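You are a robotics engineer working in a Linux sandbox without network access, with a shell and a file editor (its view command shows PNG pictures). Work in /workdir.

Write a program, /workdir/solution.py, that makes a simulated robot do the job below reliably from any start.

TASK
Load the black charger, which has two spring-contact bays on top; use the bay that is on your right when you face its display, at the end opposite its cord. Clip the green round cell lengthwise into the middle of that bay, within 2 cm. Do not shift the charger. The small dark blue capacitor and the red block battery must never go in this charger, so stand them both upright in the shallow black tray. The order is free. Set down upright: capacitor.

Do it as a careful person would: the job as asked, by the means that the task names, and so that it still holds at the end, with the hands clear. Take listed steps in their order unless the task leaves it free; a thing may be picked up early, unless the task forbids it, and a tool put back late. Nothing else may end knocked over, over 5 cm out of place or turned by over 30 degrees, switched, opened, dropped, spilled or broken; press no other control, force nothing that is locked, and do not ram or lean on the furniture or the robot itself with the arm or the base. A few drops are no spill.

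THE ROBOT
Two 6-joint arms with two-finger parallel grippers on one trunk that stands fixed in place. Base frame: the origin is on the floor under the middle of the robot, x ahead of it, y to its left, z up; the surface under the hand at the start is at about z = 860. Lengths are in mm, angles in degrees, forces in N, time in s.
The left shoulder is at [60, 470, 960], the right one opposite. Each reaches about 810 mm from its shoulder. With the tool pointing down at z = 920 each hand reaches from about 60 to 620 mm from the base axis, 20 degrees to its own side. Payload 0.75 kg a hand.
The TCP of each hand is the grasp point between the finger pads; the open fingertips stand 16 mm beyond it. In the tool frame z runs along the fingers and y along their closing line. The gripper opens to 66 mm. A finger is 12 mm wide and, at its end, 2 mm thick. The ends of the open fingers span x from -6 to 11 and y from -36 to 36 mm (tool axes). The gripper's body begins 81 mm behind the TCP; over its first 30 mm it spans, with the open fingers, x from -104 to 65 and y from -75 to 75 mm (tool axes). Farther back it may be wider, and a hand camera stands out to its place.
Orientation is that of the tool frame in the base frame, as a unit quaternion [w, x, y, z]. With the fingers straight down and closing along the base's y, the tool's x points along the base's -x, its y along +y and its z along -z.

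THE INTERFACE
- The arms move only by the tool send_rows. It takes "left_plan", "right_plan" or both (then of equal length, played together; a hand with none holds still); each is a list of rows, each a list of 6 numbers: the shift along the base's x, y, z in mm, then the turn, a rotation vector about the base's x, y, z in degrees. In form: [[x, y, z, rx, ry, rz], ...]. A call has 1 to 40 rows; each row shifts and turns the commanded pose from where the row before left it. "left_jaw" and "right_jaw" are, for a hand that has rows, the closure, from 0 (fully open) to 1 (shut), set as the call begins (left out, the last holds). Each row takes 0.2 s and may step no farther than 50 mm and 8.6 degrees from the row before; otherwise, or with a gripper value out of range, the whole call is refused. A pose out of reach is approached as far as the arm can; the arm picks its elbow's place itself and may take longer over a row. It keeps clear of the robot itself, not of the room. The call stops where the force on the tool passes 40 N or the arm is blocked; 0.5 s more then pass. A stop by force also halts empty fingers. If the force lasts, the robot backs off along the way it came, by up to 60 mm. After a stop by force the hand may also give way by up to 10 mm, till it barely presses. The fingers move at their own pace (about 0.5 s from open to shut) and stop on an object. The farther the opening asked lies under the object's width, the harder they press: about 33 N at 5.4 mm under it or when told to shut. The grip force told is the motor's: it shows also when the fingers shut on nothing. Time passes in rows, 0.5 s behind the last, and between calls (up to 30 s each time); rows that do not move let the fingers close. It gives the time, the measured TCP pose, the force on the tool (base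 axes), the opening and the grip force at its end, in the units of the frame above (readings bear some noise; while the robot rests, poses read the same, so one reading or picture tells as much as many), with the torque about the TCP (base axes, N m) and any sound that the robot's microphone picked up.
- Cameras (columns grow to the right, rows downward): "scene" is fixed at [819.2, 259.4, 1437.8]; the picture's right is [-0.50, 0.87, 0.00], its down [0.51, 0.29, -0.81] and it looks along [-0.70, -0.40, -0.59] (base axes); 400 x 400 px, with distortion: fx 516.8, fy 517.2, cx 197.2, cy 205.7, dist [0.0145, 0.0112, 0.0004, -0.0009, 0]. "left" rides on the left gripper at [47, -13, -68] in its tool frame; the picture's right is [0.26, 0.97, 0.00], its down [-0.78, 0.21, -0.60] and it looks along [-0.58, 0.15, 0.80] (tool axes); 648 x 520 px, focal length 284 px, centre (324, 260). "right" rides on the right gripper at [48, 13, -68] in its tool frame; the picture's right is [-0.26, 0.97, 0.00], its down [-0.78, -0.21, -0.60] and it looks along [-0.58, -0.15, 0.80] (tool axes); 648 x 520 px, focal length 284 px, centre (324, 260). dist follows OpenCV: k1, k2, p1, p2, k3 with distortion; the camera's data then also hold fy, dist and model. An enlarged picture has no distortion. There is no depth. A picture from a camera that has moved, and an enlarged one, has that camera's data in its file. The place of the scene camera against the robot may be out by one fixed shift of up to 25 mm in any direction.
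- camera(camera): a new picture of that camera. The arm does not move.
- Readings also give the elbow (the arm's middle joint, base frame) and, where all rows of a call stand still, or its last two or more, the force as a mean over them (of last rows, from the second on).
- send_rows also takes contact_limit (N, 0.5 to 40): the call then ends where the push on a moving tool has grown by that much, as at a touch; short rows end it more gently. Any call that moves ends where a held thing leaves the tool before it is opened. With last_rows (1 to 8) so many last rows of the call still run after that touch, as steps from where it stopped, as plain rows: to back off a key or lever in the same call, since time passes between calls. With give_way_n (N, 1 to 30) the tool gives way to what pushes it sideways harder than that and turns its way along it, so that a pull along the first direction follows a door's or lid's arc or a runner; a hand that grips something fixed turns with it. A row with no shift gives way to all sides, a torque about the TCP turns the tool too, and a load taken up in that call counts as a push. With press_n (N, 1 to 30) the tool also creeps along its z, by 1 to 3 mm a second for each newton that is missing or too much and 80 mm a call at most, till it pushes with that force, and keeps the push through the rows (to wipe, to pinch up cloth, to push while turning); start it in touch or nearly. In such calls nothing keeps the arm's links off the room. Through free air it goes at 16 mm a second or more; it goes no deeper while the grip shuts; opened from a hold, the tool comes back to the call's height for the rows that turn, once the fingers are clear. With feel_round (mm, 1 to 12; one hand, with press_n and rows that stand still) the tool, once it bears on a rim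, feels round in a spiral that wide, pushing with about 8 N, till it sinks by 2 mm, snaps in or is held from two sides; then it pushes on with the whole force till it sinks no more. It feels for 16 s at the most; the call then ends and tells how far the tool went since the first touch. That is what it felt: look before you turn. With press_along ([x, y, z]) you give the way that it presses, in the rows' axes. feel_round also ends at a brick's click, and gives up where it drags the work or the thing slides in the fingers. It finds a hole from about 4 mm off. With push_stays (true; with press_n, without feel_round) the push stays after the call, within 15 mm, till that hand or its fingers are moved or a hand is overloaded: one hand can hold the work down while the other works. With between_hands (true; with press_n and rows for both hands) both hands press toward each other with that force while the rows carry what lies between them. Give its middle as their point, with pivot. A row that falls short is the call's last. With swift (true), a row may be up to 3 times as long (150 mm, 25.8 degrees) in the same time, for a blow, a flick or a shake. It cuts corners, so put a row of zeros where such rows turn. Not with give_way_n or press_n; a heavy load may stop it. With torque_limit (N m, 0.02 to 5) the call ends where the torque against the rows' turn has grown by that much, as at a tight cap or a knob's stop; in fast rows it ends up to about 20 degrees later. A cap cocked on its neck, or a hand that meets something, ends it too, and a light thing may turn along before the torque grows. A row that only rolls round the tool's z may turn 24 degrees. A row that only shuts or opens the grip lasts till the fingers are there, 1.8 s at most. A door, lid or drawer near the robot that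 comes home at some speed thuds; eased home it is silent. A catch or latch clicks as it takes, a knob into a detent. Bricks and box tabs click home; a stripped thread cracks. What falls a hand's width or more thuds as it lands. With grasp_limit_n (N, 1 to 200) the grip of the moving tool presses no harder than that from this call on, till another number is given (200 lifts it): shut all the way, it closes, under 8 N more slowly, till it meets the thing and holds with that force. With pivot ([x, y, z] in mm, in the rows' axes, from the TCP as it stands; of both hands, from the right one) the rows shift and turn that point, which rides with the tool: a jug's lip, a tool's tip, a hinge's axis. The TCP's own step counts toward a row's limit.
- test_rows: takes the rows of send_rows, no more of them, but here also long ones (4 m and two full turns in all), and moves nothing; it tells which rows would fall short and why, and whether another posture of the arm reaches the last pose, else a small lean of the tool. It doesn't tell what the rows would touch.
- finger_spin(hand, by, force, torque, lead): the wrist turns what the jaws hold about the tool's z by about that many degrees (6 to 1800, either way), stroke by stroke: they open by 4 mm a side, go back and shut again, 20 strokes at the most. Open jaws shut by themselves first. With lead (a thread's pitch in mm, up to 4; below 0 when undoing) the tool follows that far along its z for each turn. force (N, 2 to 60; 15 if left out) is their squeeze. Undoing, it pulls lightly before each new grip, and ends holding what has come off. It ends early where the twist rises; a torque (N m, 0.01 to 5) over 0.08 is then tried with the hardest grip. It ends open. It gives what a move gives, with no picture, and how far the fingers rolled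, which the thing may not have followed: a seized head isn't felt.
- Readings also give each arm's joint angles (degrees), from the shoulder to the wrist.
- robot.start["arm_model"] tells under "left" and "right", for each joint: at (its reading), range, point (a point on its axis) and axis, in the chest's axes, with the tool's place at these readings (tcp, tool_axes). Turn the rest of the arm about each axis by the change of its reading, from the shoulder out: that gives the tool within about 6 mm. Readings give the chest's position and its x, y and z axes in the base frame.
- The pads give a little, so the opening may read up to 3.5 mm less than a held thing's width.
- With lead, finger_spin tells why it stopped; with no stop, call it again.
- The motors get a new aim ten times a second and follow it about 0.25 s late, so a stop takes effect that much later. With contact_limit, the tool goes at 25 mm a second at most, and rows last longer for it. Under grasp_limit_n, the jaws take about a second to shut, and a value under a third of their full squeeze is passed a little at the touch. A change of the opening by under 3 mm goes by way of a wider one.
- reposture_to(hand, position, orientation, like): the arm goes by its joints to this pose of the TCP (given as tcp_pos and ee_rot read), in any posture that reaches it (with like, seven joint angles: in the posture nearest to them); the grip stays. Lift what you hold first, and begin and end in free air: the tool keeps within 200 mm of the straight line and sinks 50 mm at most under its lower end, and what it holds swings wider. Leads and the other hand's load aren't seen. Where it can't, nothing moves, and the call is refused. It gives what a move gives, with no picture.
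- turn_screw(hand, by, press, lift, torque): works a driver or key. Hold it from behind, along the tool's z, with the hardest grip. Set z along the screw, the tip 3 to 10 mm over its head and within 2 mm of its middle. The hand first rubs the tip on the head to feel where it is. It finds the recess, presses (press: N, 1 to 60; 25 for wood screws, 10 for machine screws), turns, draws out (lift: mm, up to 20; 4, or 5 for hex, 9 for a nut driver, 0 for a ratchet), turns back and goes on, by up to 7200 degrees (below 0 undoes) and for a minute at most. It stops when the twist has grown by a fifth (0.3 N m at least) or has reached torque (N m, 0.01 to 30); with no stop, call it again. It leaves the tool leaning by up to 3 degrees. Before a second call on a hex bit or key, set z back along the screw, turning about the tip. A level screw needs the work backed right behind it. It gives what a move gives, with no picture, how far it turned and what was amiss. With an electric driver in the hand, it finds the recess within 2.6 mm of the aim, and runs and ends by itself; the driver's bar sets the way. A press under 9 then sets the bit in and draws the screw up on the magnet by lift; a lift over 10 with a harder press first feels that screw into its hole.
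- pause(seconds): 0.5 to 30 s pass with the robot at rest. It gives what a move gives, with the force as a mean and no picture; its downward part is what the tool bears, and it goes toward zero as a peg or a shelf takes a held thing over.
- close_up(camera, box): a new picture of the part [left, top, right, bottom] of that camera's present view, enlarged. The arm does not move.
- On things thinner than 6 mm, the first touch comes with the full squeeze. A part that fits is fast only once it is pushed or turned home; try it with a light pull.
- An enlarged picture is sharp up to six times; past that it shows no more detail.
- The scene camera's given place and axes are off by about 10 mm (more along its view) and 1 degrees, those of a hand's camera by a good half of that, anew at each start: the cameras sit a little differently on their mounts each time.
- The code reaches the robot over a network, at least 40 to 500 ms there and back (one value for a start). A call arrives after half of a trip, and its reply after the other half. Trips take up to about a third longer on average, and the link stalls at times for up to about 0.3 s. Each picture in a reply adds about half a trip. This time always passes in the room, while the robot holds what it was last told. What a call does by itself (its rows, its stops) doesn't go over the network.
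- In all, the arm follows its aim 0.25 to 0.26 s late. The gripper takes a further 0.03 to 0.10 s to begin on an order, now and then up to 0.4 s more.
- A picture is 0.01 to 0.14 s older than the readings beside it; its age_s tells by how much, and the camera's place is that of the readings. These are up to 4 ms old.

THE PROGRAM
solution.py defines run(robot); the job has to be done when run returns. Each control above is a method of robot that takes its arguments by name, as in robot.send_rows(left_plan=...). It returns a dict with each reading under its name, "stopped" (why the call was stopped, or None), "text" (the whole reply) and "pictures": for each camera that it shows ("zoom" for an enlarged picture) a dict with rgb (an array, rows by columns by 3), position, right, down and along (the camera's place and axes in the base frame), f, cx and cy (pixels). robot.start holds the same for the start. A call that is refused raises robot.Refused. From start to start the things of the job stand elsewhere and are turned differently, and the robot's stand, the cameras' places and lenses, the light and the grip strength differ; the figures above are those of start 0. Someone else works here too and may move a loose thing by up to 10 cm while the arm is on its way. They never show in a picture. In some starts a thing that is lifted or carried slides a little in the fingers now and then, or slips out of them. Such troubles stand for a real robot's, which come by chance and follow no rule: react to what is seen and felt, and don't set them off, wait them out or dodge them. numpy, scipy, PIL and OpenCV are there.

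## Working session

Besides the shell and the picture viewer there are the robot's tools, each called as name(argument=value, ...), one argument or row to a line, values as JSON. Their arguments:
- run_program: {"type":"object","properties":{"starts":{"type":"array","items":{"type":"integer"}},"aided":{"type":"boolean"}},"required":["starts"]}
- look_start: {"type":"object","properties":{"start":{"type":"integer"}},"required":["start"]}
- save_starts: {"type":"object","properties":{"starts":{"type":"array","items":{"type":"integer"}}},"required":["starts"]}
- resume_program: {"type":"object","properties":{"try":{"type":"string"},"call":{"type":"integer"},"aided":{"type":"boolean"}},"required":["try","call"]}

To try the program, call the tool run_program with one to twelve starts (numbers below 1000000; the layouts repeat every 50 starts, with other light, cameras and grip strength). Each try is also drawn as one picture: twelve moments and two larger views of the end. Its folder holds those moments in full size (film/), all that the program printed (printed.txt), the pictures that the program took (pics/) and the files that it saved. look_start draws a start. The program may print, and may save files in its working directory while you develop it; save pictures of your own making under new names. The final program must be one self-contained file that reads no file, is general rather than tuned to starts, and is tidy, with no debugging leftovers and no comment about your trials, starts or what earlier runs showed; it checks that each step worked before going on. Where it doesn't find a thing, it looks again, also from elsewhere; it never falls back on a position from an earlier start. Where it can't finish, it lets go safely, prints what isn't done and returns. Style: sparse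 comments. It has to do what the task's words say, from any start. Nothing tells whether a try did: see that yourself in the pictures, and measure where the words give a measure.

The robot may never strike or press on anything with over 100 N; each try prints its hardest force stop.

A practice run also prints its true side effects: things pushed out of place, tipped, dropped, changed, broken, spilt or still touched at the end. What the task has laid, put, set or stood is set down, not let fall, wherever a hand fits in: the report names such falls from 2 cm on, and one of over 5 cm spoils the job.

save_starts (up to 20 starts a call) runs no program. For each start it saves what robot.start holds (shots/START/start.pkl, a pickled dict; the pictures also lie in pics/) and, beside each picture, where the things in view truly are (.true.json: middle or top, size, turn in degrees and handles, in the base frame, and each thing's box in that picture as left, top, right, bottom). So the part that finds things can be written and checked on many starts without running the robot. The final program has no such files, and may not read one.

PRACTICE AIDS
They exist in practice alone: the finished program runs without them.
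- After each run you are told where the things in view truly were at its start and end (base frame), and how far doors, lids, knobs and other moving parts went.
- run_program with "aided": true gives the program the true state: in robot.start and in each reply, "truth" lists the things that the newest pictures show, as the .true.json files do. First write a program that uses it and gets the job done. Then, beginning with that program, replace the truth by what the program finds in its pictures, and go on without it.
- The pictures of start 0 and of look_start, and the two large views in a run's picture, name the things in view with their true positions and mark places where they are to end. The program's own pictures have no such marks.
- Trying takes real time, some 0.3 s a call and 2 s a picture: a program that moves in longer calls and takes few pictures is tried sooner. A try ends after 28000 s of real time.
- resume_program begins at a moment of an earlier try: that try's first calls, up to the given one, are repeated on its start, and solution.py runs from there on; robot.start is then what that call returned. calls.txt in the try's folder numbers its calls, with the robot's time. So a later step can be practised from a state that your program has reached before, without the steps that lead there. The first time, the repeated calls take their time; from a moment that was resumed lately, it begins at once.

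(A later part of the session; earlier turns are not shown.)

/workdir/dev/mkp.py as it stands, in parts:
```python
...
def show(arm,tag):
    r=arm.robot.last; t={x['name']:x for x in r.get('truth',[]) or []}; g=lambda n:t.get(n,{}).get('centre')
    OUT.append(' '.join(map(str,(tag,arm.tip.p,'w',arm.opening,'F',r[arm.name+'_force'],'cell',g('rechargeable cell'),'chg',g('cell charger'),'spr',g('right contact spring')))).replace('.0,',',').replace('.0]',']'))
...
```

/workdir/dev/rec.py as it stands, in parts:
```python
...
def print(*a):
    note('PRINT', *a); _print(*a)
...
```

run_program(
  starts=[110010,110112,110206,110320,110403,110545,110647,110748,110849,110917,111031,111138],
)

```text
start 110010: the program ran to its end; ended at 376 s after 256 calls; force stops 0; side effects: none; picture: runs/059_start110010/film.png
truly, at the start (base frame, mm): rechargeable cell middle [419.0, -15.0, 867.0], turned 0.0 degrees; right charger bay top [448.0, 100.0, 896.0], turned 0.0 degrees; capacitor middle [405.0, 191.0, 875.0], turned 61.0 degrees; antistatic tray top [380.0, -150.0, 863.0], turned 0.0 degrees; block battery middle [420.0, 431.0, 884.0], turned -23.0 degrees; antistatic tray middle [380.0, -150.0, 871.0], turned 0.0 degrees; left contact spring middle [413.0, 75.0, 903.0], slid to -0.0 (shut 0.0, open 3.0); right contact spring middle [448.0, 75.0, 903.0], slid to -0.0 (shut 0.0, open 3.0); cell charger plug middle [440.0, 350.0, 881.0], turned 0.0 degrees; cell charger cord middle [451.0, 252.0, 878.0]; cell charger middle [430.0, 100.0, 883.0], turned 0.0 degrees; antistatic brush middle [490.0, 270.0, 868.0], turned 0.0 degrees; cleaning cloth middle [318.0, 418.0, 861.0]; supply lead plug middle [538.0, 50.0, 863.0], turned -90.0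 degrees; blue audio board middle [535.0, 332.0, 865.0], turned -98.0 degrees; lab beaker middle [525.0, 490.0, 907.0], turned -90.0 degrees
truly, at the end (base frame, mm): rechargeable cell middle [449.0, 101.0, 903.0], turned 0.0 degrees; right charger bay top [448.0, 100.0, 896.0], turned 0.0 degrees; capacitor middle [426.0, -150.0, 879.0], turned 62.0 degrees; antistatic tray top [380.0, -150.0, 863.0], turned 0.0 degrees; block battery middle [349.0, -149.0, 888.0], turned 0.0 degrees; cleaning cloth middle [318.0, 418.0, 861.0]; cell charger plug middle [440.0, 350.0, 881.0], turned 0.0 degrees; cell charger cord middle [451.0, 252.0, 878.0]; antistatic brush middle [490.0, 270.0, 868.0], turned 0.0 degrees; antistatic tray middle [380.0, -150.0, 871.0], turned 0.0 degrees; lab beaker middle [525.0, 490.0, 907.0], turned -90.0 degrees; blue audio board middle [535.0, 332.0, 865.0], turned -98.0 degrees; four-port controller board middle [576.0, -274.0, 882.0], turned -90.0 degrees; cell charger middle [430.0, 100.0, 883.0], turned 0.0 degrees; left contact spring middle [413.0, 75.0, 903.0], slid to -0.0 (shut 0.0, open 3.0); card loader board middle [590.0, -413.0, 882.0], turned -88.0 degrees
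truly, parts that move: left contact spring slides from 0 (shut) to 3 (open) mm: -0 at the start, -0 to -0 on the way, -0 at the end; right contact spring slides from 0 (shut) to 3 (open) mm: -0 at the start, -0 to 1.6 on the way, 1.2 at the end; ultrasonic bath power switch turns from -12 (shut) to 12 (open) degrees: -12 at the start, -12 to -12 on the way, -12 at the end; fan push switch slides from 0 (shut) to 3 (open) mm: -0 at the start, -0 to -0 on the way, -0 at the end; disc hub turns from 0 (shut) to 360 (open) degrees: -0 at the start, -0 to -0 on the way, -0 at the end; reset lever turns from 0 (shut) to 22 (open) degrees: -0 at the start, -0 to -0 on the way, -0 at the end; bath lid turns from 0 (shut) to 105 (open) degrees: -0 at the start, -0 to -0 on the way, -0 at the end; bath start button slides from 0 (shut) to 2 (open) mm: -0 at the start, -0 to -0 on the way, -0 at the end
Done: the battery in the tray
Done: the capacitor in the tray
Done: the cell in the charger

start 110112: the program ran to its end; ended at 309 s after 269 calls; force stops 0; side effects: none; picture: runs/059_start110112/film.png
truly, at the start (base frame, mm): rechargeable cell middle [262.0, -145.0, 867.0], turned 0.0 degrees; right charger bay top [448.0, 0.0, 896.0], turned 0.0 degrees; capacitor middle [436.0, 113.0, 875.0], turned 14.0 degrees; antistatic tray top [380.0, -250.0, 863.0], turned 0.0 degrees; block battery middle [443.0, 302.0, 884.0], turned -24.0 degrees; antistatic tray middle [380.0, -250.0, 871.0], turned 0.0 degrees; cell charger middle [430.0, 0.0, 883.0], turned 0.0 degrees; cell charger cord middle [458.0, 154.0, 876.0]; cell charger plug middle [440.0, 250.0, 881.0], turned 0.0 degrees; antistatic brush middle [490.0, 170.0, 868.0], turned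 0.0 degrees; cleaning cloth middle [318.0, 318.0, 861.0]; supply lead plug middle [538.0, -50.0, 863.0], turned -90.0 degrees; blue audio board middle [535.0, 232.0, 865.0], turned -98.0 degrees; four-port controller board middle [576.0, -374.0, 882.0], turned -90.0 degrees; fan push switch middle [630.0, -341.0, 903.0], slid to -0.0 (shut 0.0, open 3.0); supply lead middle [616.0, 49.0, 863.0]
truly, at the end (base frame, mm): rechargeable cell middle [447.0, 1.0, 903.0], turned 0.0 degrees; right charger bay top [448.0, 0.0, 896.0], turned 0.0 degrees; capacitor middle [412.0, -248.0, 879.0], turned 3.0 degrees; antistatic tray top [380.0, -250.0, 863.0], turned 0.0 degrees; block battery middle [350.0, -250.0, 888.0], turned -90.0 degrees; cleaning cloth middle [318.0, 318.0, 861.0]; antistatic tray middle [380.0, -250.0, 871.0], turned 0.0 degrees; cell charger plug middle [440.0, 250.0, 881.0], turned 0.0 degrees; lab beaker middle [525.0, 390.0, 907.0], turned -90.0 degrees; jug of flux cleaner middle [505.0, 500.0, 923.0], turned 0.0 degrees; cell charger cord middle [458.0, 154.0, 876.0]; four-port controller board middle [576.0, -374.0, 882.0], turned -90.0 degrees; antistatic brush middle [490.0, 170.0, 868.0], turned 0.0 degrees; blue audio board middle [535.0, 232.0, 865.0], turned -98.0 degrees; bath start button middle [620.0, 372.0, 892.0], slid to -0.0 (shut 0.0, open 2.0); card loader board middle [590.0, -513.0, 882.0], turned -88.0 degrees
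truly, parts that move: fan push switch slides from 0 (shut) to 3 (open) mm: -0 at the start, -0 to -0 on the way, -0 at the end; ultrasonic bath power switch turns from -12 (shut) to 12 (open) degrees: -12 at the start, -12 to -12 on the way, -12 at the end; voltage dial turns from 0 (shut) to 240 (open) degrees: 0 at the start, 0 to 0 on the way, 0 at the end; left contact spring slides from 0 (shut) to 3 (open) mm: -0 at the start, -0 to -0 on the way, -0 at the end; right contact spring slides from 0 (shut) to 3 (open) mm: -0 at the start, -0 to 1.2 on the way, 1.1 at the end; reset lever turns from 0 (shut) to 22 (open) degrees: -0 at the start, -0 to -0 on the way, -0 at the end; fan rotor turns from 0 (shut) to 360 (open) degrees: 0 at the start, 0 to 0 on the way, 0 at the end; bath lid turns from 0 (shut) to 105 (open) degrees: -0 at the start, -0 to -0 on the way, -0 at the end
Done: the battery in the tray
Done: the capacitor in the tray
Done: the cell in the charger

start 110206: the program ran to its end; ended at 364 s after 270 calls; force stops 0; side effects: none; picture: runs/059_start110206/film.png
truly, at the start (base frame, mm): rechargeable cell middle [295.0, -157.0, 867.0], turned 0.0 degrees; right charger bay top [448.0, 0.0, 896.0], turned 0.0 degrees; capacitor middle [411.0, 113.0, 875.0], turned 53.0 degrees; antistatic tray top [380.0, -250.0, 863.0], turned 0.0 degrees; block battery middle [259.0, 218.0, 884.0], turned 20.0 degrees; antistatic tray middle [380.0, -250.0, 871.0], turned 0.0 degrees; left contact spring middle [413.0, -25.0, 903.0], slid to -0.0 (shut 0.0, open 3.0); right contact spring middle [448.0, -25.0, 903.0], slid to -0.0 (shut 0.0, open 3.0); cell charger middle [430.0, 0.0, 883.0], turned 0.0 degrees;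 cell charger cord middle [451.0, 152.0, 878.0]; cell charger plug middle [440.0, 250.0, 881.0], turned 0.0 degrees; antistatic brush middle [490.0, 170.0, 868.0], turned 0.0 degrees; supply lead plug middle [538.0, -50.0, 863.0], turned -90.0 degrees; cleaning cloth middle [318.0, 318.0, 861.0]; four-port controller board middle [576.0, -374.0, 882.0], turned -90.0 degrees; fan push switch middle [630.0, -341.0, 903.0], slid to -0.0 (shut 0.0, open 3.0)
truly, at the end (base frame, mm): rechargeable cell middle [448.0, 1.0, 903.0], turned 0.0 degrees; right charger bay top [446.0, 0.0, 896.0], turned 0.0 degrees; capacitor middle [410.0, -247.0, 879.0], turned 50.0 degrees; antistatic tray top [380.0, -250.0, 863.0], turned 0.0 degrees; block battery middle [348.0, -250.0, 888.0], turned 0.0 degrees; cleaning cloth middle [318.0, 318.0, 861.0]; antistatic tray middle [380.0, -250.0, 871.0], turned 0.0 degrees; cell charger plug middle [440.0, 250.0, 881.0], turned 0.0 degrees; cell charger cord middle [450.0, 152.0, 877.0]; four-port controller board middle [576.0, -374.0, 882.0], turned -90.0 degrees; antistatic brush middle [490.0, 170.0, 868.0], turned 0.0 degrees; blue audio board middle [535.0, 232.0, 865.0], turned -98.0 degrees; card loader board middle [590.0, -513.0, 882.0], turned -88.0 degrees; bath start button middle [620.0, 372.0, 892.0], slid to -0.0 (shut 0.0, open 2.0); ultrasonic bath power switch middle [617.0, 324.0, 891.0], turned to -12.0 degrees (shut -12.0, open 12.0); fan push switch middle [630.0, -341.0, 903.0], slid to -0.0 (shut 0.0, open 3.0)
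truly, parts that move: left contact spring slides from 0 (shut) to 3 (open) mm: -0 at the start, -0 to -0 on the way, -0 at the end; right contact spring slides from 0 (shut) to 3 (open) mm: -0 at the start, -0 to 1.2 on the way, 1.1 at the end; fan push switch slides from 0 (shut) to 3 (open) mm: -0 at the start, -0 to -0 on the way, -0 at the end; ultrasonic bath power switch turns from -12 (shut) to 12 (open) degrees: -12 at the start, -12 to -12 on the way, -12 at the end; disc hub turns from 0 (shut) to 360 (open) degrees: -0 at the start, -0 to -0 on the way, -0 at the end; reset lever turns from 0 (shut) to 22 (open) degrees: -0 at the start, -0 to -0 on the way, -0 at the end; bath start button slides from 0 (shut) to 2 (open) mm: -0 at the start, -0 to -0 on the way, -0 at the end; bench supply power switch turns from -12 (shut) to 12 (open) degrees: -12 at the start, -12 to -12 on the way, -12 at the end
Done: the battery in the tray
Done: the capacitor in the tray
Done: the cell in the charger

start 110320: the program ran to its end; ended at 301 s after 273 calls; force stops 0; side effects: none; picture: runs/059_start110320/film.png
truly, at the start (base frame, mm): rechargeable cell middle [307.0, -48.0, 867.0], turned 0.0 degrees; right charger bay top [448.0, 100.0, 896.0], turned 0.0 degrees; capacitor middle [330.0, 227.0, 875.0], turned -174.0 degrees; antistatic tray top [380.0, -150.0, 863.0], turned 0.0 degrees; block battery middle [398.0, 267.0, 884.0], turned 114.0 degrees; antistatic tray middle [380.0, -150.0, 871.0], turned 0.0 degrees; cell charger middle [430.0, 100.0, 883.0], turned 0.0 degrees; cell charger cord middle [451.0, 252.0, 878.0]; supply lead plug middle [538.0, 50.0, 863.0], turned -90.0 degrees; cell charger plug middle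 [440.0, 350.0, 881.0], turned 0.0 degrees; antistatic brush middle [490.0, 270.0, 868.0], turned 0.0 degrees; cleaning cloth middle [318.0, 418.0, 861.0]; four-port controller board middle [576.0, -274.0, 882.0], turned -90.0 degrees; fan push switch middle [630.0, -241.0, 903.0], slid to -0.0 (shut 0.0, open 3.0); blue audio board middle [535.0, 332.0, 865.0], turned -98.0 degrees; supply lead middle [616.0, 149.0, 863.0]
truly, at the end (base frame, mm): rechargeable cell middle [446.0, 101.0, 903.0], turned 0.0 degrees; right charger bay top [448.0, 100.0, 896.0], turned 0.0 degrees; capacitor middle [413.0, -150.0, 879.0], turned -170.0 degrees; antistatic tray top [380.0, -150.0, 863.0], turned 0.0 degrees; block battery middle [349.0, -150.0, 888.0], turned 90.0 degrees; cleaning cloth middle [318.0, 418.0, 861.0]; cell charger plug middle [440.0, 350.0, 881.0], turned 0.0 degrees; cell charger cord middle [451.0, 252.0, 878.0]; antistatic brush middle [490.0, 270.0, 868.0], turned 0.0 degrees; antistatic tray middle [380.0, -150.0, 871.0], turned 0.0 degrees; lab beaker middle [525.0, 490.0, 907.0], turned -90.0 degrees; blue audio board middle [535.0, 332.0, 865.0], turned -98.0 degrees; cell charger middle [430.0, 100.0, 883.0], turned 0.0 degrees; four-port controller board middle [576.0, -274.0, 882.0], turned -90.0 degrees; left contact spring middle [413.0, 75.0, 903.0], slid to -0.0 (shut 0.0, open 3.0); card loader board middle [590.0, -413.0, 882.0], turned -88.0 degrees
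truly, parts that move: fan push switch slides from 0 (shut) to 3 (open) mm: -0 at the start, -0 to -0 on the way, -0 at the end; ultrasonic bath power switch turns from -12 (shut) to 12 (open) degrees: -12 at the start, -12 to -12 on the way, -12 at the end; left contact spring slides from 0 (shut) to 3 (open) mm: -0 at the start, -0 to -0 on the way, -0 at the end; right contact spring slides from 0 (shut) to 3 (open) mm: -0 at the start, -0 to 1.1 on the way, 1.1 at the end; disc hub turns from 0 (shut) to 360 (open) degrees: -0 at the start, -0 to -0 on the way, -0 at the end; reset lever turns from 0 (shut) to 22 (open) degrees: -0 at the start, -0 to -0 on the way, -0 at the end; bath start button slides from 0 (shut) to 2 (open) mm: -0 at the start, -0 to -0 on the way, -0 at the end; voltage dial turns from 0 (shut) to 240 (open) degrees: 0 at the start, 0 to 0 on the way, 0 at the end
Done: the battery in the tray
Done: the capacitor in the tray
Done: the cell in the charger

start 110403: the program ran to its end; ended at 248 s after 247 calls; force stops 0; side effects: none; picture: runs/059_start110403/film.png
truly, at the start (base frame, mm): rechargeable cell middle [330.0, -194.0, 867.0], turned 0.0 degrees; right charger bay top [498.0, 0.0, 896.0], turned 0.0 degrees; capacitor middle [407.0, 81.0, 875.0], turned -173.0 degrees; antistatic tray top [430.0, -250.0, 863.0], turned 0.0 degrees; block battery middle [330.0, 209.0, 884.0], turned 96.0 degrees; antistatic tray middle [430.0, -250.0, 871.0], turned 0.0 degrees; cell charger middle [480.0, 0.0, 883.0], turned 0.0 degrees; cell charger cord middle [501.0, 152.0, 878.0]; cell charger plug middle [490.0, 250.0, 881.0], turned 0.0 degrees; cleaning cloth middle [368.0, 318.0, 861.0]; antistatic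 brush middle [540.0, 170.0, 868.0], turned 0.0 degrees; supply lead plug middle [588.0, -50.0, 863.0], turned -90.0 degrees; blue audio board middle [585.0, 232.0, 865.0], turned -98.0 degrees; four-port controller board middle [626.0, -374.0, 882.0], turned -90.0 degrees; supply lead middle [666.0, 49.0, 863.0]; fan push switch middle [680.0, -341.0, 903.0], slid to -0.0 (shut 0.0, open 3.0)
truly, at the end (base frame, mm): rechargeable cell middle [499.0, 2.0, 903.0], turned 1.0 degrees; right charger bay top [498.0, 2.0, 896.0], turned 1.0 degrees; capacitor middle [462.0, -248.0, 879.0], turned -122.0 degrees; antistatic tray top [430.0, -250.0, 863.0], turned 0.0 degrees; block battery middle [400.0, -248.0, 888.0], turned 105.0 degrees; cleaning cloth middle [368.0, 318.0, 861.0]; antistatic tray middle [430.0, -250.0, 871.0], turned 0.0 degrees; cell charger plug middle [490.0, 250.0, 881.0], turned 0.0 degrees; lab beaker middle [575.0, 390.0, 907.0], turned -90.0 degrees; jug of flux cleaner middle [555.0, 500.0, 923.0], turned 0.0 degrees; cell charger cord middle [501.0, 153.0, 878.0]; four-port controller board middle [626.0, -374.0, 882.0], turned -90.0 degrees; antistatic brush middle [540.0, 171.0, 868.0], turned -1.0 degrees; blue audio board middle [585.0, 232.0, 865.0], turned -98.0 degrees; left contact spring middle [463.0, -24.0, 903.0], slid to -0.0 (shut 0.0, open 3.0); card loader board middle [640.0, -513.0, 882.0], turned -88.0 degrees
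truly, parts that move: fan push switch slides from 0 (shut) to 3 (open) mm: -0 at the start, -0 to -0 on the way, -0 at the end; bath start button slides from 0 (shut) to 2 (open) mm: -0 at the start, -0 to -0 on the way, -0 at the end; ultrasonic bath power switch turns from -12 (shut) to 12 (open) degrees: -12 at the start, -12 to -12 on the way, -12 at the end; voltage dial turns from 0 (shut) to 240 (open) degrees: 0 at the start, 0 to 0 on the way, 0 at the end; left contact spring slides from 0 (shut) to 3 (open) mm: -0 at the start, -0 to -0 on the way, -0 at the end; right contact spring slides from 0 (shut) to 3 (open) mm: -0 at the start, -0 to 1.7 on the way, 1.1 at the end; disc hub turns from 0 (shut) to 360 (open) degrees: -0 at the start, -0 to -0 on the way, -0 at the end; reset lever turns from 0 (shut) to 22 (open) degrees: -0 at the start, -0 to -0 on the way, -0 at the end
Done: the battery in the tray
Done: the capacitor in the tray
Done: the cell in the charger

start 110545: the program ran to its end; ended at 360 s after 283 calls; force stops 0; side effects: none; picture: runs/059_start110545/film.png
truly, at the start (base frame, mm): rechargeable cell middle [278.0, -95.0, 867.0], turned 0.0 degrees; right charger bay top [448.0, 0.0, 896.0], turned 0.0 degrees; capacitor middle [344.0, 114.0, 875.0], turned -149.0 degrees; antistatic tray top [380.0, -250.0, 863.0], turned 0.0 degrees; block battery middle [357.0, 186.0, 884.0], turned -145.0 degrees; antistatic tray middle [380.0, -250.0, 871.0], turned 0.0 degrees; cell charger middle [430.0, 0.0, 883.0], turned 0.0 degrees; cell charger cord middle [451.0, 152.0, 878.0]; cell charger plug middle [440.0, 250.0, 881.0], turned 0.0 degrees; antistatic brush middle [490.0, 170.0, 868.0],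 turned 0.0 degrees; supply lead plug middle [538.0, -50.0, 863.0], turned -90.0 degrees; cleaning cloth middle [318.0, 318.0, 861.0]; blue audio board middle [535.0, 232.0, 865.0], turned -98.0 degrees; four-port controller board middle [576.0, -374.0, 882.0], turned -90.0 degrees; supply lead middle [616.0, 49.0, 863.0]; fan push switch middle [630.0, -341.0, 903.0], slid to -0.0 (shut 0.0, open 3.0)
truly, at the end (base frame, mm): rechargeable cell middle [448.0, 1.0, 903.0], turned 0.0 degrees; right charger bay top [448.0, 0.0, 896.0], turned 0.0 degrees; capacitor middle [426.0, -248.0, 879.0], turned -141.0 degrees; antistatic tray top [380.0, -250.0, 863.0], turned 0.0 degrees; block battery middle [349.0, -249.0, 888.0], turned 179.0 degrees; cleaning cloth middle [318.0, 318.0, 861.0]; antistatic tray middle [380.0, -250.0, 871.0], turned 0.0 degrees; cell charger plug middle [440.0, 250.0, 881.0], turned 0.0 degrees; cell charger cord middle [451.0, 152.0, 878.0]; four-port controller board middle [576.0, -374.0, 882.0], turned -90.0 degrees; reset lever middle [570.0, -321.0, 894.0], turned to -0.0 degrees (shut 0.0, open 22.0); antistatic brush middle [490.0, 170.0, 868.0], turned 0.0 degrees; blue audio board middle [535.0, 232.0, 865.0], turned -98.0 degrees; bath start button middle [620.0, 372.0, 892.0], slid to -0.0 (shut 0.0, open 2.0); ultrasonic bath power switch middle [617.0, 324.0, 891.0], turned to -12.0 degrees (shut -12.0, open 12.0); card loader board middle [590.0, -513.0, 882.0], turned -88.0 degrees
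truly, parts that move: fan push switch slides from 0 (shut) to 3 (open) mm: -0 at the start, -0 to -0 on the way, -0 at the end; ultrasonic bath power switch turns from -12 (shut) to 12 (open) degrees: -12 at the start, -12 to -12 on the way, -12 at the end; left contact spring slides from 0 (shut) to 3 (open) mm: -0 at the start, -0 to -0 on the way, -0 at the end; right contact spring slides from 0 (shut) to 3 (open) mm: -0 at the start, -0 to 1.1 on the way, 1.1 at the end; disc hub turns from 0 (shut) to 360 (open) degrees: -0 at the start, -0 to -0 on the way, -0 at the end; fan rotor turns from 0 (shut) to 360 (open) degrees: 0 at the start, 0 to 0 on the way, 0 at the end; bath start button slides from 0 (shut) to 2 (open) mm: -0 at the start, -0 to -0 on the way, -0 at the end; reset lever turns from 0 (shut) to 22 (open) degrees: -0 at the start, -0 to -0 on the way, -0 at the end
Done: the battery in the tray
Done: the capacitor in the tray
Done: the cell in the charger

start 110647: the program ran to its end; ended at 335 s after 235 calls; force stops 0; side effects: none; picture: runs/059_start110647/film.png
truly, at the start (base frame, mm): rechargeable cell middle [273.0, -55.0, 867.0], turned 0.0 degrees; right charger bay top [448.0, 50.0, 896.0], turned 0.0 degrees; capacitor middle [342.0, 63.0, 875.0], turned -31.0 degrees; antistatic tray top [380.0, -200.0, 863.0], turned 0.0 degrees; block battery middle [347.0, 245.0, 884.0], turned -42.0 degrees; cell charger middle [430.0, 50.0, 883.0], turned 0.0 degrees; antistatic tray middle [380.0, -200.0, 871.0], turned 0.0 degrees; cell charger cord middle [451.0, 202.0, 878.0]; antistatic brush middle [490.0, 220.0, 868.0], turned 0.0 degrees; cell charger plug middle [440.0, 300.0, 881.0], turned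 0.0 degrees; supply lead plug middle [538.0, 0.0, 863.0], turned -90.0 degrees; cleaning cloth middle [318.0, 368.0, 861.0]; blue audio board middle [535.0, 282.0, 865.0], turned -98.0 degrees; supply lead middle [616.0, 99.0, 863.0]; four-port controller board middle [576.0, -324.0, 882.0], turned -90.0 degrees; fan push switch middle [630.0, -291.0, 903.0], slid to -0.0 (shut 0.0, open 3.0)
truly, at the end (base frame, mm): rechargeable cell middle [448.0, 52.0, 903.0], turned 1.0 degrees; right charger bay top [448.0, 52.0, 896.0], turned 1.0 degrees; capacitor middle [426.0, -200.0, 879.0], turned -31.0 degrees; antistatic tray top [380.0, -200.0, 863.0], turned 0.0 degrees; block battery middle [350.0, -200.0, 888.0], turned -1.0 degrees; cleaning cloth middle [318.0, 368.0, 861.0]; cell charger plug middle [440.0, 300.0, 881.0], turned 0.0 degrees; antistatic tray middle [380.0, -200.0, 871.0], turned 0.0 degrees; lab beaker middle [525.0, 440.0, 907.0], turned -90.0 degrees; cell charger cord middle [451.0, 203.0, 878.0]; antistatic brush middle [490.0, 221.0, 868.0], turned -1.0 degrees; four-port controller board middle [576.0, -324.0, 882.0], turned -90.0 degrees; card loader board middle [590.0, -463.0, 882.0], turned -88.0 degrees; ultrasonic bath power switch middle [617.0, 374.0, 891.0], turned to -12.0 degrees (shut -12.0, open 12.0); disc hub middle [620.0, -453.0, 919.0], turned to -0.0 degrees (shut 0.0, open 360.0); cell charger middle [430.0, 52.0, 883.0], turned 1.0 degrees
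truly, parts that move: fan push switch slides from 0 (shut) to 3 (open) mm: -0 at the start, -0 to -0 on the way, -0 at the end; ultrasonic bath power switch turns from -12 (shut) to 12 (open) degrees: -12 at the start, -12 to -12 on the way, -12 at the end; voltage dial turns from 0 (shut) to 240 (open) degrees: 0 at the start, 0 to 0 on the way, 0 at the end; left contact spring slides from 0 (shut) to 3 (open) mm: -0 at the start, -0 to -0 on the way, -0 at the end; right contact spring slides from 0 (shut) to 3 (open) mm: -0 at the start, -0 to 1.2 on the way, 1.2 at the end; disc hub turns from 0 (shut) to 360 (open) degrees: -0 at the start, -0 to -0 on the way, -0 at the end; reset lever turns from 0 (shut) to 22 (open) degrees: -0 at the start, -0 to -0 on the way, -0 at the end; bath start button slides from 0 (shut) to 2 (open) mm: -0 at the start, -0 to -0 on the way, -0 at the end
Done: the battery in the tray
Done: the capacitor in the tray
Done: the cell in the charger

start 110748: the program ran to its end; ended at 236 s after 227 calls; force stops 0; side effects: none; picture: runs/059_start110748/film.png
truly, at the start (base frame, mm): rechargeable cell middle [412.0, -101.0, 867.0], turned 0.0 degrees; right charger bay top [498.0, 0.0, 896.0], turned 0.0 degrees; capacitor middle [420.0, 95.0, 875.0], turned -130.0 degrees; antistatic tray top [430.0, -250.0, 863.0], turned 0.0 degrees; block battery middle [404.0, 213.0, 884.0], turned -37.0 degrees; antistatic tray middle [430.0, -250.0, 871.0], turned 0.0 degrees; left contact spring middle [463.0, -25.0, 903.0], slid to -0.0 (shut 0.0, open 3.0); cell charger middle [480.0, 0.0, 883.0], turned 0.0 degrees; cell charger cord middle [501.0, 152.0, 878.0]; cell charger plug middle [490.0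, 250.0, 881.0], turned 0.0 degrees; cleaning cloth middle [368.0, 318.0, 861.0]; antistatic brush middle [540.0, 170.0, 868.0], turned 0.0 degrees; supply lead plug middle [588.0, -50.0, 863.0], turned -90.0 degrees; blue audio board middle [585.0, 232.0, 865.0], turned -98.0 degrees; four-port controller board middle [626.0, -374.0, 882.0], turned -90.0 degrees; supply lead middle [666.0, 49.0, 863.0]
truly, at the end (base frame, mm): rechargeable cell middle [496.0, 1.0, 903.0], turned 0.0 degrees; right charger bay top [498.0, 1.0, 896.0], turned 0.0 degrees; capacitor middle [474.0, -249.0, 879.0], turned 130.0 degrees; antistatic tray top [430.0, -250.0, 863.0], turned 0.0 degrees; block battery middle [398.0, -249.0, 888.0], turned -151.0 degrees; cleaning cloth middle [368.0, 318.0, 861.0]; antistatic tray middle [430.0, -250.0, 871.0], turned 0.0 degrees; cell charger plug middle [490.0, 250.0, 881.0], turned 0.0 degrees; cell charger cord middle [501.0, 153.0, 878.0]; four-port controller board middle [626.0, -374.0, 882.0], turned -90.0 degrees; antistatic brush middle [540.0, 170.0, 868.0], turned 0.0 degrees; left contact spring middle [463.0, -25.0, 903.0], slid to -0.0 (shut 0.0, open 3.0); card loader board middle [640.0, -513.0, 882.0], turned -88.0 degrees
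truly, parts that move: left contact spring slides from 0 (shut) to 3 (open) mm: -0 at the start, -0 to -0 on the way, -0 at the end; ultrasonic bath power switch turns from -12 (shut) to 12 (open) degrees: -12 at the start, -12 to -12 on the way, -12 at the end; right contact spring slides from 0 (shut) to 3 (open) mm: -0 at the start, -0 to 1.2 on the way, 1.2 at the end; fan push switch slides from 0 (shut) to 3 (open) mm: -0 at the start, -0 to -0 on the way, -0 at the end; disc hub turns from 0 (shut) to 360 (open) degrees: -0 at the start, -0 to -0 on the way, -0 at the end; bath start button slides from 0 (shut) to 2 (open) mm: -0 at the start, -0 to -0 on the way, -0 at the end; voltage dial turns from 0 (shut) to 240 (open) degrees: 0 at the start, 0 to 0 on the way, 0 at the end; fan rotor turns from 0 (shut) to 360 (open) degrees: 0 at the start, 0 to 0 on the way, 0 at the end
Done: the battery in the tray
Done: the capacitor in the tray
Done: the cell in the charger

start 110849: the program ran to its end; ended at 309 s after 237 calls; force stops 0; side effects: none; picture: runs/059_start110849/film.png
truly, at the start (base frame, mm): rechargeable cell middle [298.0, -146.0, 867.0], turned 0.0 degrees; right charger bay top [448.0, 0.0, 896.0], turned 0.0 degrees; capacitor middle [342.0, 50.0, 875.0], turned 170.0 degrees; antistatic tray top [380.0, -250.0, 863.0], turned 0.0 degrees; block battery middle [405.0, 150.0, 884.0], turned -54.0 degrees; antistatic tray middle [380.0, -250.0, 871.0], turned 0.0 degrees; left contact spring middle [413.0, -25.0, 903.0], slid to -0.0 (shut 0.0, open 3.0); cell charger middle [430.0, 0.0, 883.0], turned 0.0 degrees; right contact spring middle [448.0, -25.0, 903.0], slid to -0.0 (shut 0.0, open 3.0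); cell charger cord middle [451.0, 152.0, 878.0]; cell charger plug middle [440.0, 250.0, 881.0], turned 0.0 degrees; antistatic brush middle [490.0, 170.0, 868.0], turned 0.0 degrees; cleaning cloth middle [318.0, 318.0, 861.0]; supply lead plug middle [538.0, -50.0, 863.0], turned -90.0 degrees; four-port controller board middle [576.0, -374.0, 882.0], turned -90.0 degrees; fan push switch middle [630.0, -341.0, 903.0], slid to -0.0 (shut 0.0, open 3.0)
truly, at the end (base frame, mm): rechargeable cell middle [446.0, 0.0, 903.0], turned 0.0 degrees; right charger bay top [448.0, 0.0, 896.0], turned 0.0 degrees; capacitor middle [411.0, -250.0, 879.0], turned 170.0 degrees; antistatic tray top [380.0, -250.0, 863.0], turned 0.0 degrees; block battery middle [350.0, -250.0, 888.0], turned -91.0 degrees; cleaning cloth middle [318.0, 318.0, 861.0]; antistatic tray middle [380.0, -250.0, 871.0], turned 0.0 degrees; cell charger plug middle [440.0, 250.0, 881.0], turned 0.0 degrees; lab beaker middle [525.0, 390.0, 907.0], turned -90.0 degrees; cell charger cord middle [451.0, 152.0, 878.0]; four-port controller board middle [576.0, -374.0, 882.0], turned -90.0 degrees; antistatic brush middle [490.0, 170.0, 868.0], turned 0.0 degrees; blue audio board middle [535.0, 232.0, 865.0], turned -98.0 degrees; bath start button middle [620.0, 372.0, 892.0], slid to -0.0 (shut 0.0, open 2.0); card loader board middle [590.0, -513.0, 882.0], turned -88.0 degrees; disc hub middle [620.0, -503.0, 919.0], turned to -0.0 degrees (shut 0.0, open 360.0)
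truly, parts that move: left contact spring slides from 0 (shut) to 3 (open) mm: -0 at the start, -0 to -0 on the way, -0 at the end; right contact spring slides from 0 (shut) to 3 (open) mm: -0 at the start, -0 to 1.6 on the way, 1.2 at the end; fan push switch slides from 0 (shut) to 3 (open) mm: -0 at the start, -0 to -0 on the way, -0 at the end; ultrasonic bath power switch turns from -12 (shut) to 12 (open) degrees: -12 at the start, -12 to -12 on the way, -12 at the end; disc hub turns from 0 (shut) to 360 (open) degrees: -0 at the start, -0 to -0 on the way, -0 at the end; bath start button slides from 0 (shut) to 2 (open) mm: -0 at the start, -0 to -0 on the way, -0 at the end; reset lever turns from 0 (shut) to 22 (open) degrees: -0 at the start, -0 to -0 on the way, -0 at the end
Done: the battery in the tray
Done: the capacitor in the tray
Done: the cell in the charger

start 110917: the program ran to its end; ended at 361 s after 332 calls; force stops 0; side effects: none; picture: runs/059_start110917/film.png
truly, at the start (base frame, mm): rechargeable cell middle [309.0, -16.0, 867.0], turned 0.0 degrees; right charger bay top [448.0, 50.0, 896.0], turned 0.0 degrees; capacitor middle [389.0, 139.0, 875.0], turned 65.0 degrees; antistatic tray top [380.0, -200.0, 863.0], turned 0.0 degrees; block battery middle [404.0, 222.0, 884.0], turned -36.0 degrees; antistatic tray middle [380.0, -200.0, 871.0], turned 0.0 degrees; cell charger cord middle [451.0, 202.0, 878.0]; left contact spring middle [413.0, 25.0, 903.0], slid to -0.0 (shut 0.0, open 3.0); cell charger middle [430.0, 50.0, 883.0], turned 0.0 degrees; cell charger plug middle [440.0, 300.0, 881.0], turned 0.0 degrees; right contact spring middle [448.0, 25.0, 903.0], slid to -0.0 (shut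 0.0, open 3.0); antistatic brush middle [490.0, 220.0, 868.0], turned 0.0 degrees; cleaning cloth middle [318.0, 368.0, 861.0]; blue audio board middle [535.0, 282.0, 865.0], turned -98.0 degrees; supply lead plug middle [538.0, 0.0, 863.0], turned -90.0 degrees; four-port controller board middle [576.0, -324.0, 882.0], turned -90.0 degrees
truly, at the end (base frame, mm): rechargeable cell middle [445.0, 54.0, 903.0], turned 4.0 degrees; right charger bay top [445.0, 54.0, 896.0], turned 1.0 degrees; capacitor middle [413.0, -199.0, 879.0], turned 75.0 degrees; antistatic tray top [380.0, -200.0, 863.0], turned 0.0 degrees; block battery middle [350.0, -201.0, 888.0], turned -90.0 degrees; cleaning cloth middle [318.0, 368.0, 861.0]; cell charger plug middle [440.0, 301.0, 881.0], turned 0.0 degrees; antistatic tray middle [380.0, -200.0, 871.0], turned 0.0 degrees; cell charger cord middle [449.0, 204.0, 878.0]; antistatic brush middle [490.0, 222.0, 868.0], turned -1.0 degrees; four-port controller board middle [576.0, -324.0, 882.0], turned -90.0 degrees; card loader board middle [590.0, -463.0, 882.0], turned -88.0 degrees; ultrasonic bath power switch middle [617.0, 374.0, 891.0], turned to -12.0 degrees (shut -12.0, open 12.0); bath start button middle [620.0, 422.0, 892.0], slid to -0.0 (shut 0.0, open 2.0); cell charger middle [428.0, 54.0, 883.0], turned 1.0 degrees; disc hub middle [620.0, -453.0, 919.0], turned to -0.0 degrees (shut 0.0, open 360.0)
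truly, parts that move: left contact spring slides from 0 (shut) to 3 (open) mm: -0 at the start, -0 to -0 on the way, -0 at the end; right contact spring slides from 0 (shut) to 3 (open) mm: -0 at the start, -0 to 1.5 on the way, 1.3 at the end; ultrasonic bath power switch turns from -12 (shut) to 12 (open) degrees: -12 at the start, -12 to -12 on the way, -12 at the end; bath start button slides from 0 (shut) to 2 (open) mm: -0 at the start, -0 to -0 on the way, -0 at the end; fan push switch slides from 0 (shut) to 3 (open) mm: -0 at the start, -0 to -0 on the way, -0 at the end; voltage dial turns from 0 (shut) to 240 (open) degrees: 0 at the start, 0 to 0 on the way, 0 at the end; disc hub turns from 0 (shut) to 360 (open) degrees: -0 at the start, -0 to -0 on the way, -0 at the end; reset lever turns from 0 (shut) to 22 (open) degrees: -0 at the start, -0 to -0 on the way, -0 at the end
Done: the battery in the tray
Done: the capacitor in the tray
Done: the cell in the charger

start 111031: the program ran to its end; ended at 266 s after 237 calls; force stops 0; side effects: none; picture: runs/059_start111031/film.png
truly, at the start (base frame, mm): rechargeable cell middle [318.0, -82.0, 867.0], turned 0.0 degrees; right charger bay top [448.0, 50.0, 896.0], turned 0.0 degrees; capacitor middle [256.0, 101.0, 875.0], turned 108.0 degrees; antistatic tray top [380.0, -200.0, 863.0], turned 0.0 degrees; block battery middle [380.0, 218.0, 884.0], turned 102.0 degrees; antistatic tray middle [380.0, -200.0, 871.0], turned 0.0 degrees; left contact spring middle [413.0, 25.0, 903.0], slid to -0.0 (shut 0.0, open 3.0); cell charger middle [430.0, 50.0, 883.0], turned 0.0 degrees; cell charger cord middle [451.0, 202.0, 878.0]; antistatic brush middle [490.0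, 220.0, 868.0], turned 0.0 degrees; cell charger plug middle [440.0, 300.0, 881.0], turned 0.0 degrees; supply lead plug middle [538.0, 0.0, 863.0], turned -90.0 degrees; cleaning cloth middle [318.0, 368.0, 861.0]; four-port controller board middle [576.0, -324.0, 882.0], turned -90.0 degrees; fan push switch middle [630.0, -291.0, 903.0], slid to -0.0 (shut 0.0, open 3.0); blue audio board middle [535.0, 282.0, 865.0], turned -98.0 degrees
truly, at the end (base frame, mm): rechargeable cell middle [448.0, 52.0, 903.0], turned 1.0 degrees; right charger bay top [447.0, 51.0, 896.0], turned 1.0 degrees; capacitor middle [413.0, -202.0, 879.0], turned 149.0 degrees; antistatic tray top [380.0, -200.0, 863.0], turned 0.0 degrees; block battery middle [349.0, -199.0, 888.0], turned 89.0 degrees; cleaning cloth middle [318.0, 368.0, 861.0]; cell charger plug middle [440.0, 300.0, 881.0], turned 0.0 degrees; antistatic tray middle [380.0, -200.0, 871.0], turned 0.0 degrees; lab beaker middle [525.0, 440.0, 907.0], turned -90.0 degrees; cell charger cord middle [451.0, 203.0, 878.0]; antistatic brush middle [490.0, 220.0, 868.0], turned 0.0 degrees; blue audio board middle [535.0, 282.0, 865.0], turned -98.0 degrees; four-port controller board middle [576.0, -324.0, 882.0], turned -90.0 degrees; card loader board middle [590.0, -463.0, 882.0], turned -88.0 degrees; disc hub middle [620.0, -453.0, 919.0], turned to -0.0 degrees (shut 0.0, open 360.0); cell charger middle [430.0, 51.0, 883.0], turned 1.0 degrees
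truly, parts that move: left contact spring slides from 0 (shut) to 3 (open) mm: -0 at the start, -0 to -0 on the way, -0 at the end; fan push switch slides from 0 (shut) to 3 (open) mm: -0 at the start, -0 to -0 on the way, -0 at the end; ultrasonic bath power switch turns from -12 (shut) to 12 (open) degrees: -12 at the start, -12 to -12 on the way, -12 at the end; bench supply power switch turns from -12 (shut) to 12 (open) degrees: -12 at the start, -12 to -12 on the way, -12 at the end; right contact spring slides from 0 (shut) to 3 (open) mm: -0 at the start, -0 to 1.2 on the way, 1.1 at the end; disc hub turns from 0 (shut) to 360 (open) degrees: -0 at the start, -0 to -0 on the way, -0 at the end; voltage dial turns from 0 (shut) to 240 (open) degrees: 0 at the start, 0 to 0 on the way, 0 at the end; output button slides from 0 (shut) to 2 (open) mm: -0 at the start, -0 to -0 on the way, -0 at the end
Done: the battery in the tray
Done: the capacitor in the tray
Done: the cell in the charger

start 111138: the program ran to its end; ended at 225 s after 190 calls; force stops 0; side effects: none; picture: runs/059_start111138/film.png
truly, at the start (base frame, mm): rechargeable cell middle [381.0, -19.0, 867.0], turned 0.0 degrees; right charger bay top [498.0, 0.0, 896.0], turned 0.0 degrees; capacitor middle [285.0, 124.0, 875.0], turned 125.0 degrees; antistatic tray top [430.0, -250.0, 863.0], turned 0.0 degrees; block battery middle [359.0, 157.0, 884.0], turned 165.0 degrees; antistatic tray middle [430.0, -250.0, 871.0], turned 0.0 degrees; left contact spring middle [463.0, -25.0, 903.0], slid to -0.0 (shut 0.0, open 3.0); cell charger middle [480.0, 0.0, 883.0], turned 0.0 degrees; cell charger cord middle [501.0, 152.0, 878.0]; cleaning cloth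 middle [368.0, 318.0, 861.0]; cell charger plug middle [490.0, 250.0, 881.0], turned 0.0 degrees; antistatic brush middle [540.0, 170.0, 868.0], turned 0.0 degrees; supply lead plug middle [588.0, -50.0, 863.0], turned -90.0 degrees; four-port controller board middle [626.0, -374.0, 882.0], turned -90.0 degrees; fan push switch middle [680.0, -341.0, 903.0], slid to -0.0 (shut 0.0, open 3.0); blue audio board middle [585.0, 232.0, 865.0], turned -98.0 degrees
truly, at the end (base frame, mm): rechargeable cell middle [496.0, 2.0, 903.0], turned 1.0 degrees; right charger bay top [497.0, 2.0, 896.0], turned 1.0 degrees; capacitor middle [462.0, -247.0, 879.0], turned 124.0 degrees; antistatic tray top [430.0, -249.0, 863.0], turned 0.0 degrees; block battery middle [399.0, -246.0, 888.0], turned -177.0 degrees; cleaning cloth middle [368.0, 318.0, 861.0]; antistatic tray middle [430.0, -249.0, 871.0], turned 0.0 degrees; cell charger plug middle [490.0, 251.0, 881.0], turned 0.0 degrees; cell charger cord middle [501.0, 153.0, 878.0]; antistatic brush middle [540.0, 171.0, 868.0], turned -1.0 degrees; four-port controller board middle [626.0, -374.0, 882.0], turned -90.0 degrees; blue audio board middle [585.0, 232.0, 865.0], turned -98.0 degrees; left contact spring middle [463.0, -24.0, 903.0], slid to -0.0 (shut 0.0, open 3.0); card loader board middle [640.0, -513.0, 882.0], turned -88.0 degrees
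truly, parts that move: left contact spring slides from 0 (shut) to 3 (open) mm: -0 at the start, -0 to -0 on the way, -0 at the end; fan push switch slides from 0 (shut) to 3 (open) mm: -0 at the start, -0 to -0 on the way, -0 at the end; bath start button slides from 0 (shut) to 2 (open) mm: -0 at the start, -0 to -0 on the way, -0 at the end; ultrasonic bath power switch turns from -12 (shut) to 12 (open) degrees: -12 at the start, -12 to -12 on the way, -12 at the end; right contact spring slides from 0 (shut) to 3 (open) mm: -0 at the start, -0 to 1.2 on the way, 1.2 at the end; disc hub turns from 0 (shut) to 360 (open) degrees: -0 at the start, -0 to -0 on the way, -0 at the end; fan rotor turns from 0 (shut) to 360 (open) degrees: 0 at the start, 0 to 0 on the way, 0 at the end; voltage dial turns from 0 (shut) to 240 (open) degrees: 0 at the start, 0 to 0 on the way, 0 at the end
Done: the battery in the tray
Done: the capacitor in the tray
Done: the cell in the charger
```

```bash
cd /workdir; md5sum solution.py dev/final_v5.py; cat runs/059_start110917/calls.txt | awk 'NR>190{printf "%s:%s ", $1,substr($4,1,1)} END{print ""}'; ls runs/059_start110917/pics | grep png | grep -v zoom | tail -48 | tr '\n' ' '
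```

```text
b7f9db59a5448b296119a1fb36ec8505  solution.py
b7f9db59a5448b296119a1fb36ec8505  dev/final_v5.py
191:s 192:c 193:c 194:c 195:c 196:c 197:c 198:c 199:c 200:s 201:c 202:c 203:s 204:s 205:c 206:c 207:c 208:c 209:s 210:c 211:c 212:s 213:s 214:s 215:c 216:c 217:s 218:c 219:c 220:c 221:c 222:s 223:s 224:s 225:s 226:s 227:s 228:s 229:s 230:c 231:c 232:c 233:c 234:s 235:c 236:c 237:c 238:c 239:s 240:s 241:s 242:s 243:s 244:s 245:s 246:s 247:s 248:s 249:s 250:s 251:s 252:s 253:c 254:c 255:c 256:c 257:c 258:c 259:c 260:c 261:s 262:c 263:c 264:c 265:c 266:s 267:s 268:s 269:s 270:s 271:s 272:s 273:s 274:s 275:s 276:s 277:s 278:s 279:s 280:c 281:c 282:c 283:c 284:c 285:c 286:c 287:c 288:s 289:c 290:c 291:c 292:c 293:s 294:s 295:s 296:s 297:s 298:s 299:s 300:s 301:s 302:s 303:s 304:s 305:s 306:s 307:s 308:c 309:c 310:c 311:c 312:c 313:c 314:c 315:c 316:s 317:s 318:c 319:c 320:c 321:c 322:c 323:c 324:c 325:c 326:s 327:s 328:c 329:c 330:c 331:c 332:s 
163_left.png 171_left.png 176_right.png 180_right.png 187_right.png 190_right.png 195_right.png 198_scene.png 200_right.png 202_right.png 206_right.png 208_right.png 216_right.png 218_right.png 220_right.png 222_scene.png 225_right.png 230_left.png 235_left.png 240_left.png 244_left.png 246_left.png 256_left.png 258_left.png 262_left.png 264_left.png 281_left.png 283_left.png 285_left.png 287_left.png 290_left.png 292_left.png 310_left.png 312_left.png 314_left.png 316_left.png 319_left.png 321_left.png 339_left.png 341_left.png 343_left.png 345_left.png 350_right.png 352_right.png 354_right.png 356_right.png 360_left.png 362_left.png 
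```

View /workdir/runs/059_start110917/film.png

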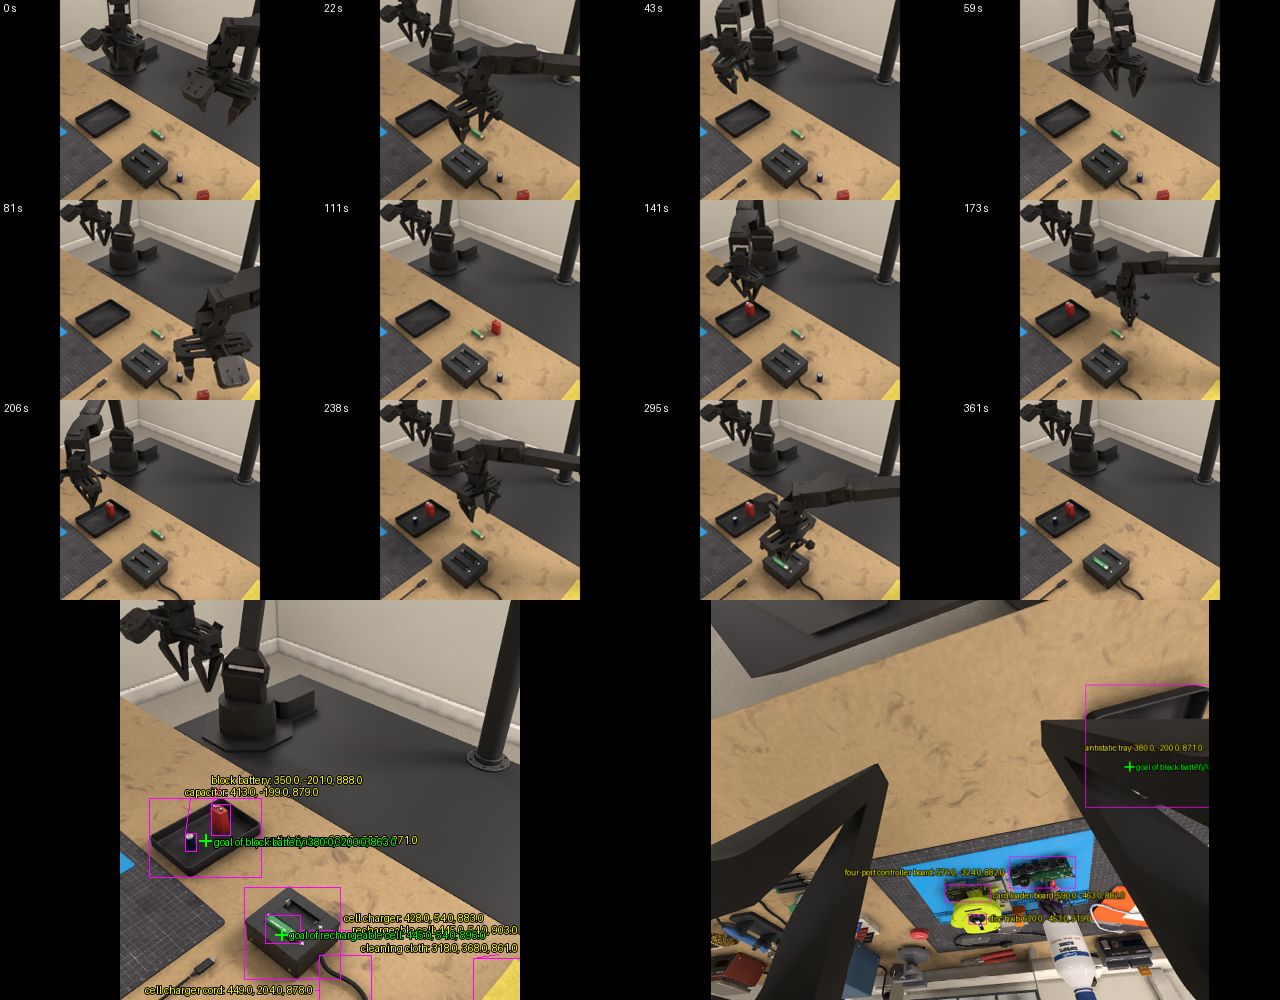

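```bash
cd /workdir; python3 - <<'E'
import cv2,numpy as np
ims=[]
for n in (247,257,259,265,282,284,293,311,313,322,340,342):
    import glob
    f=glob.glob('runs/059_start110917/pics/%03d_zoom.png'%n)
    if not f: print('no',n); continue
    im=cv2.resize(cv2.imread(f[0]),(388,312)); im=(255*(im/255.)**0.7).astype(np.uint8); cv2.putText(im,str(n),(5,22),0,0.65,(0,255,255),2); ims.append(im)
while len(ims)%4: ims.append(ims[0]*0)
cv2.imwrite('pics/show.png',np.vstack([np.hstack(ims[i:i+4]) for i in range(0,len(ims),4)]))
E
```

```text
(no output)
```

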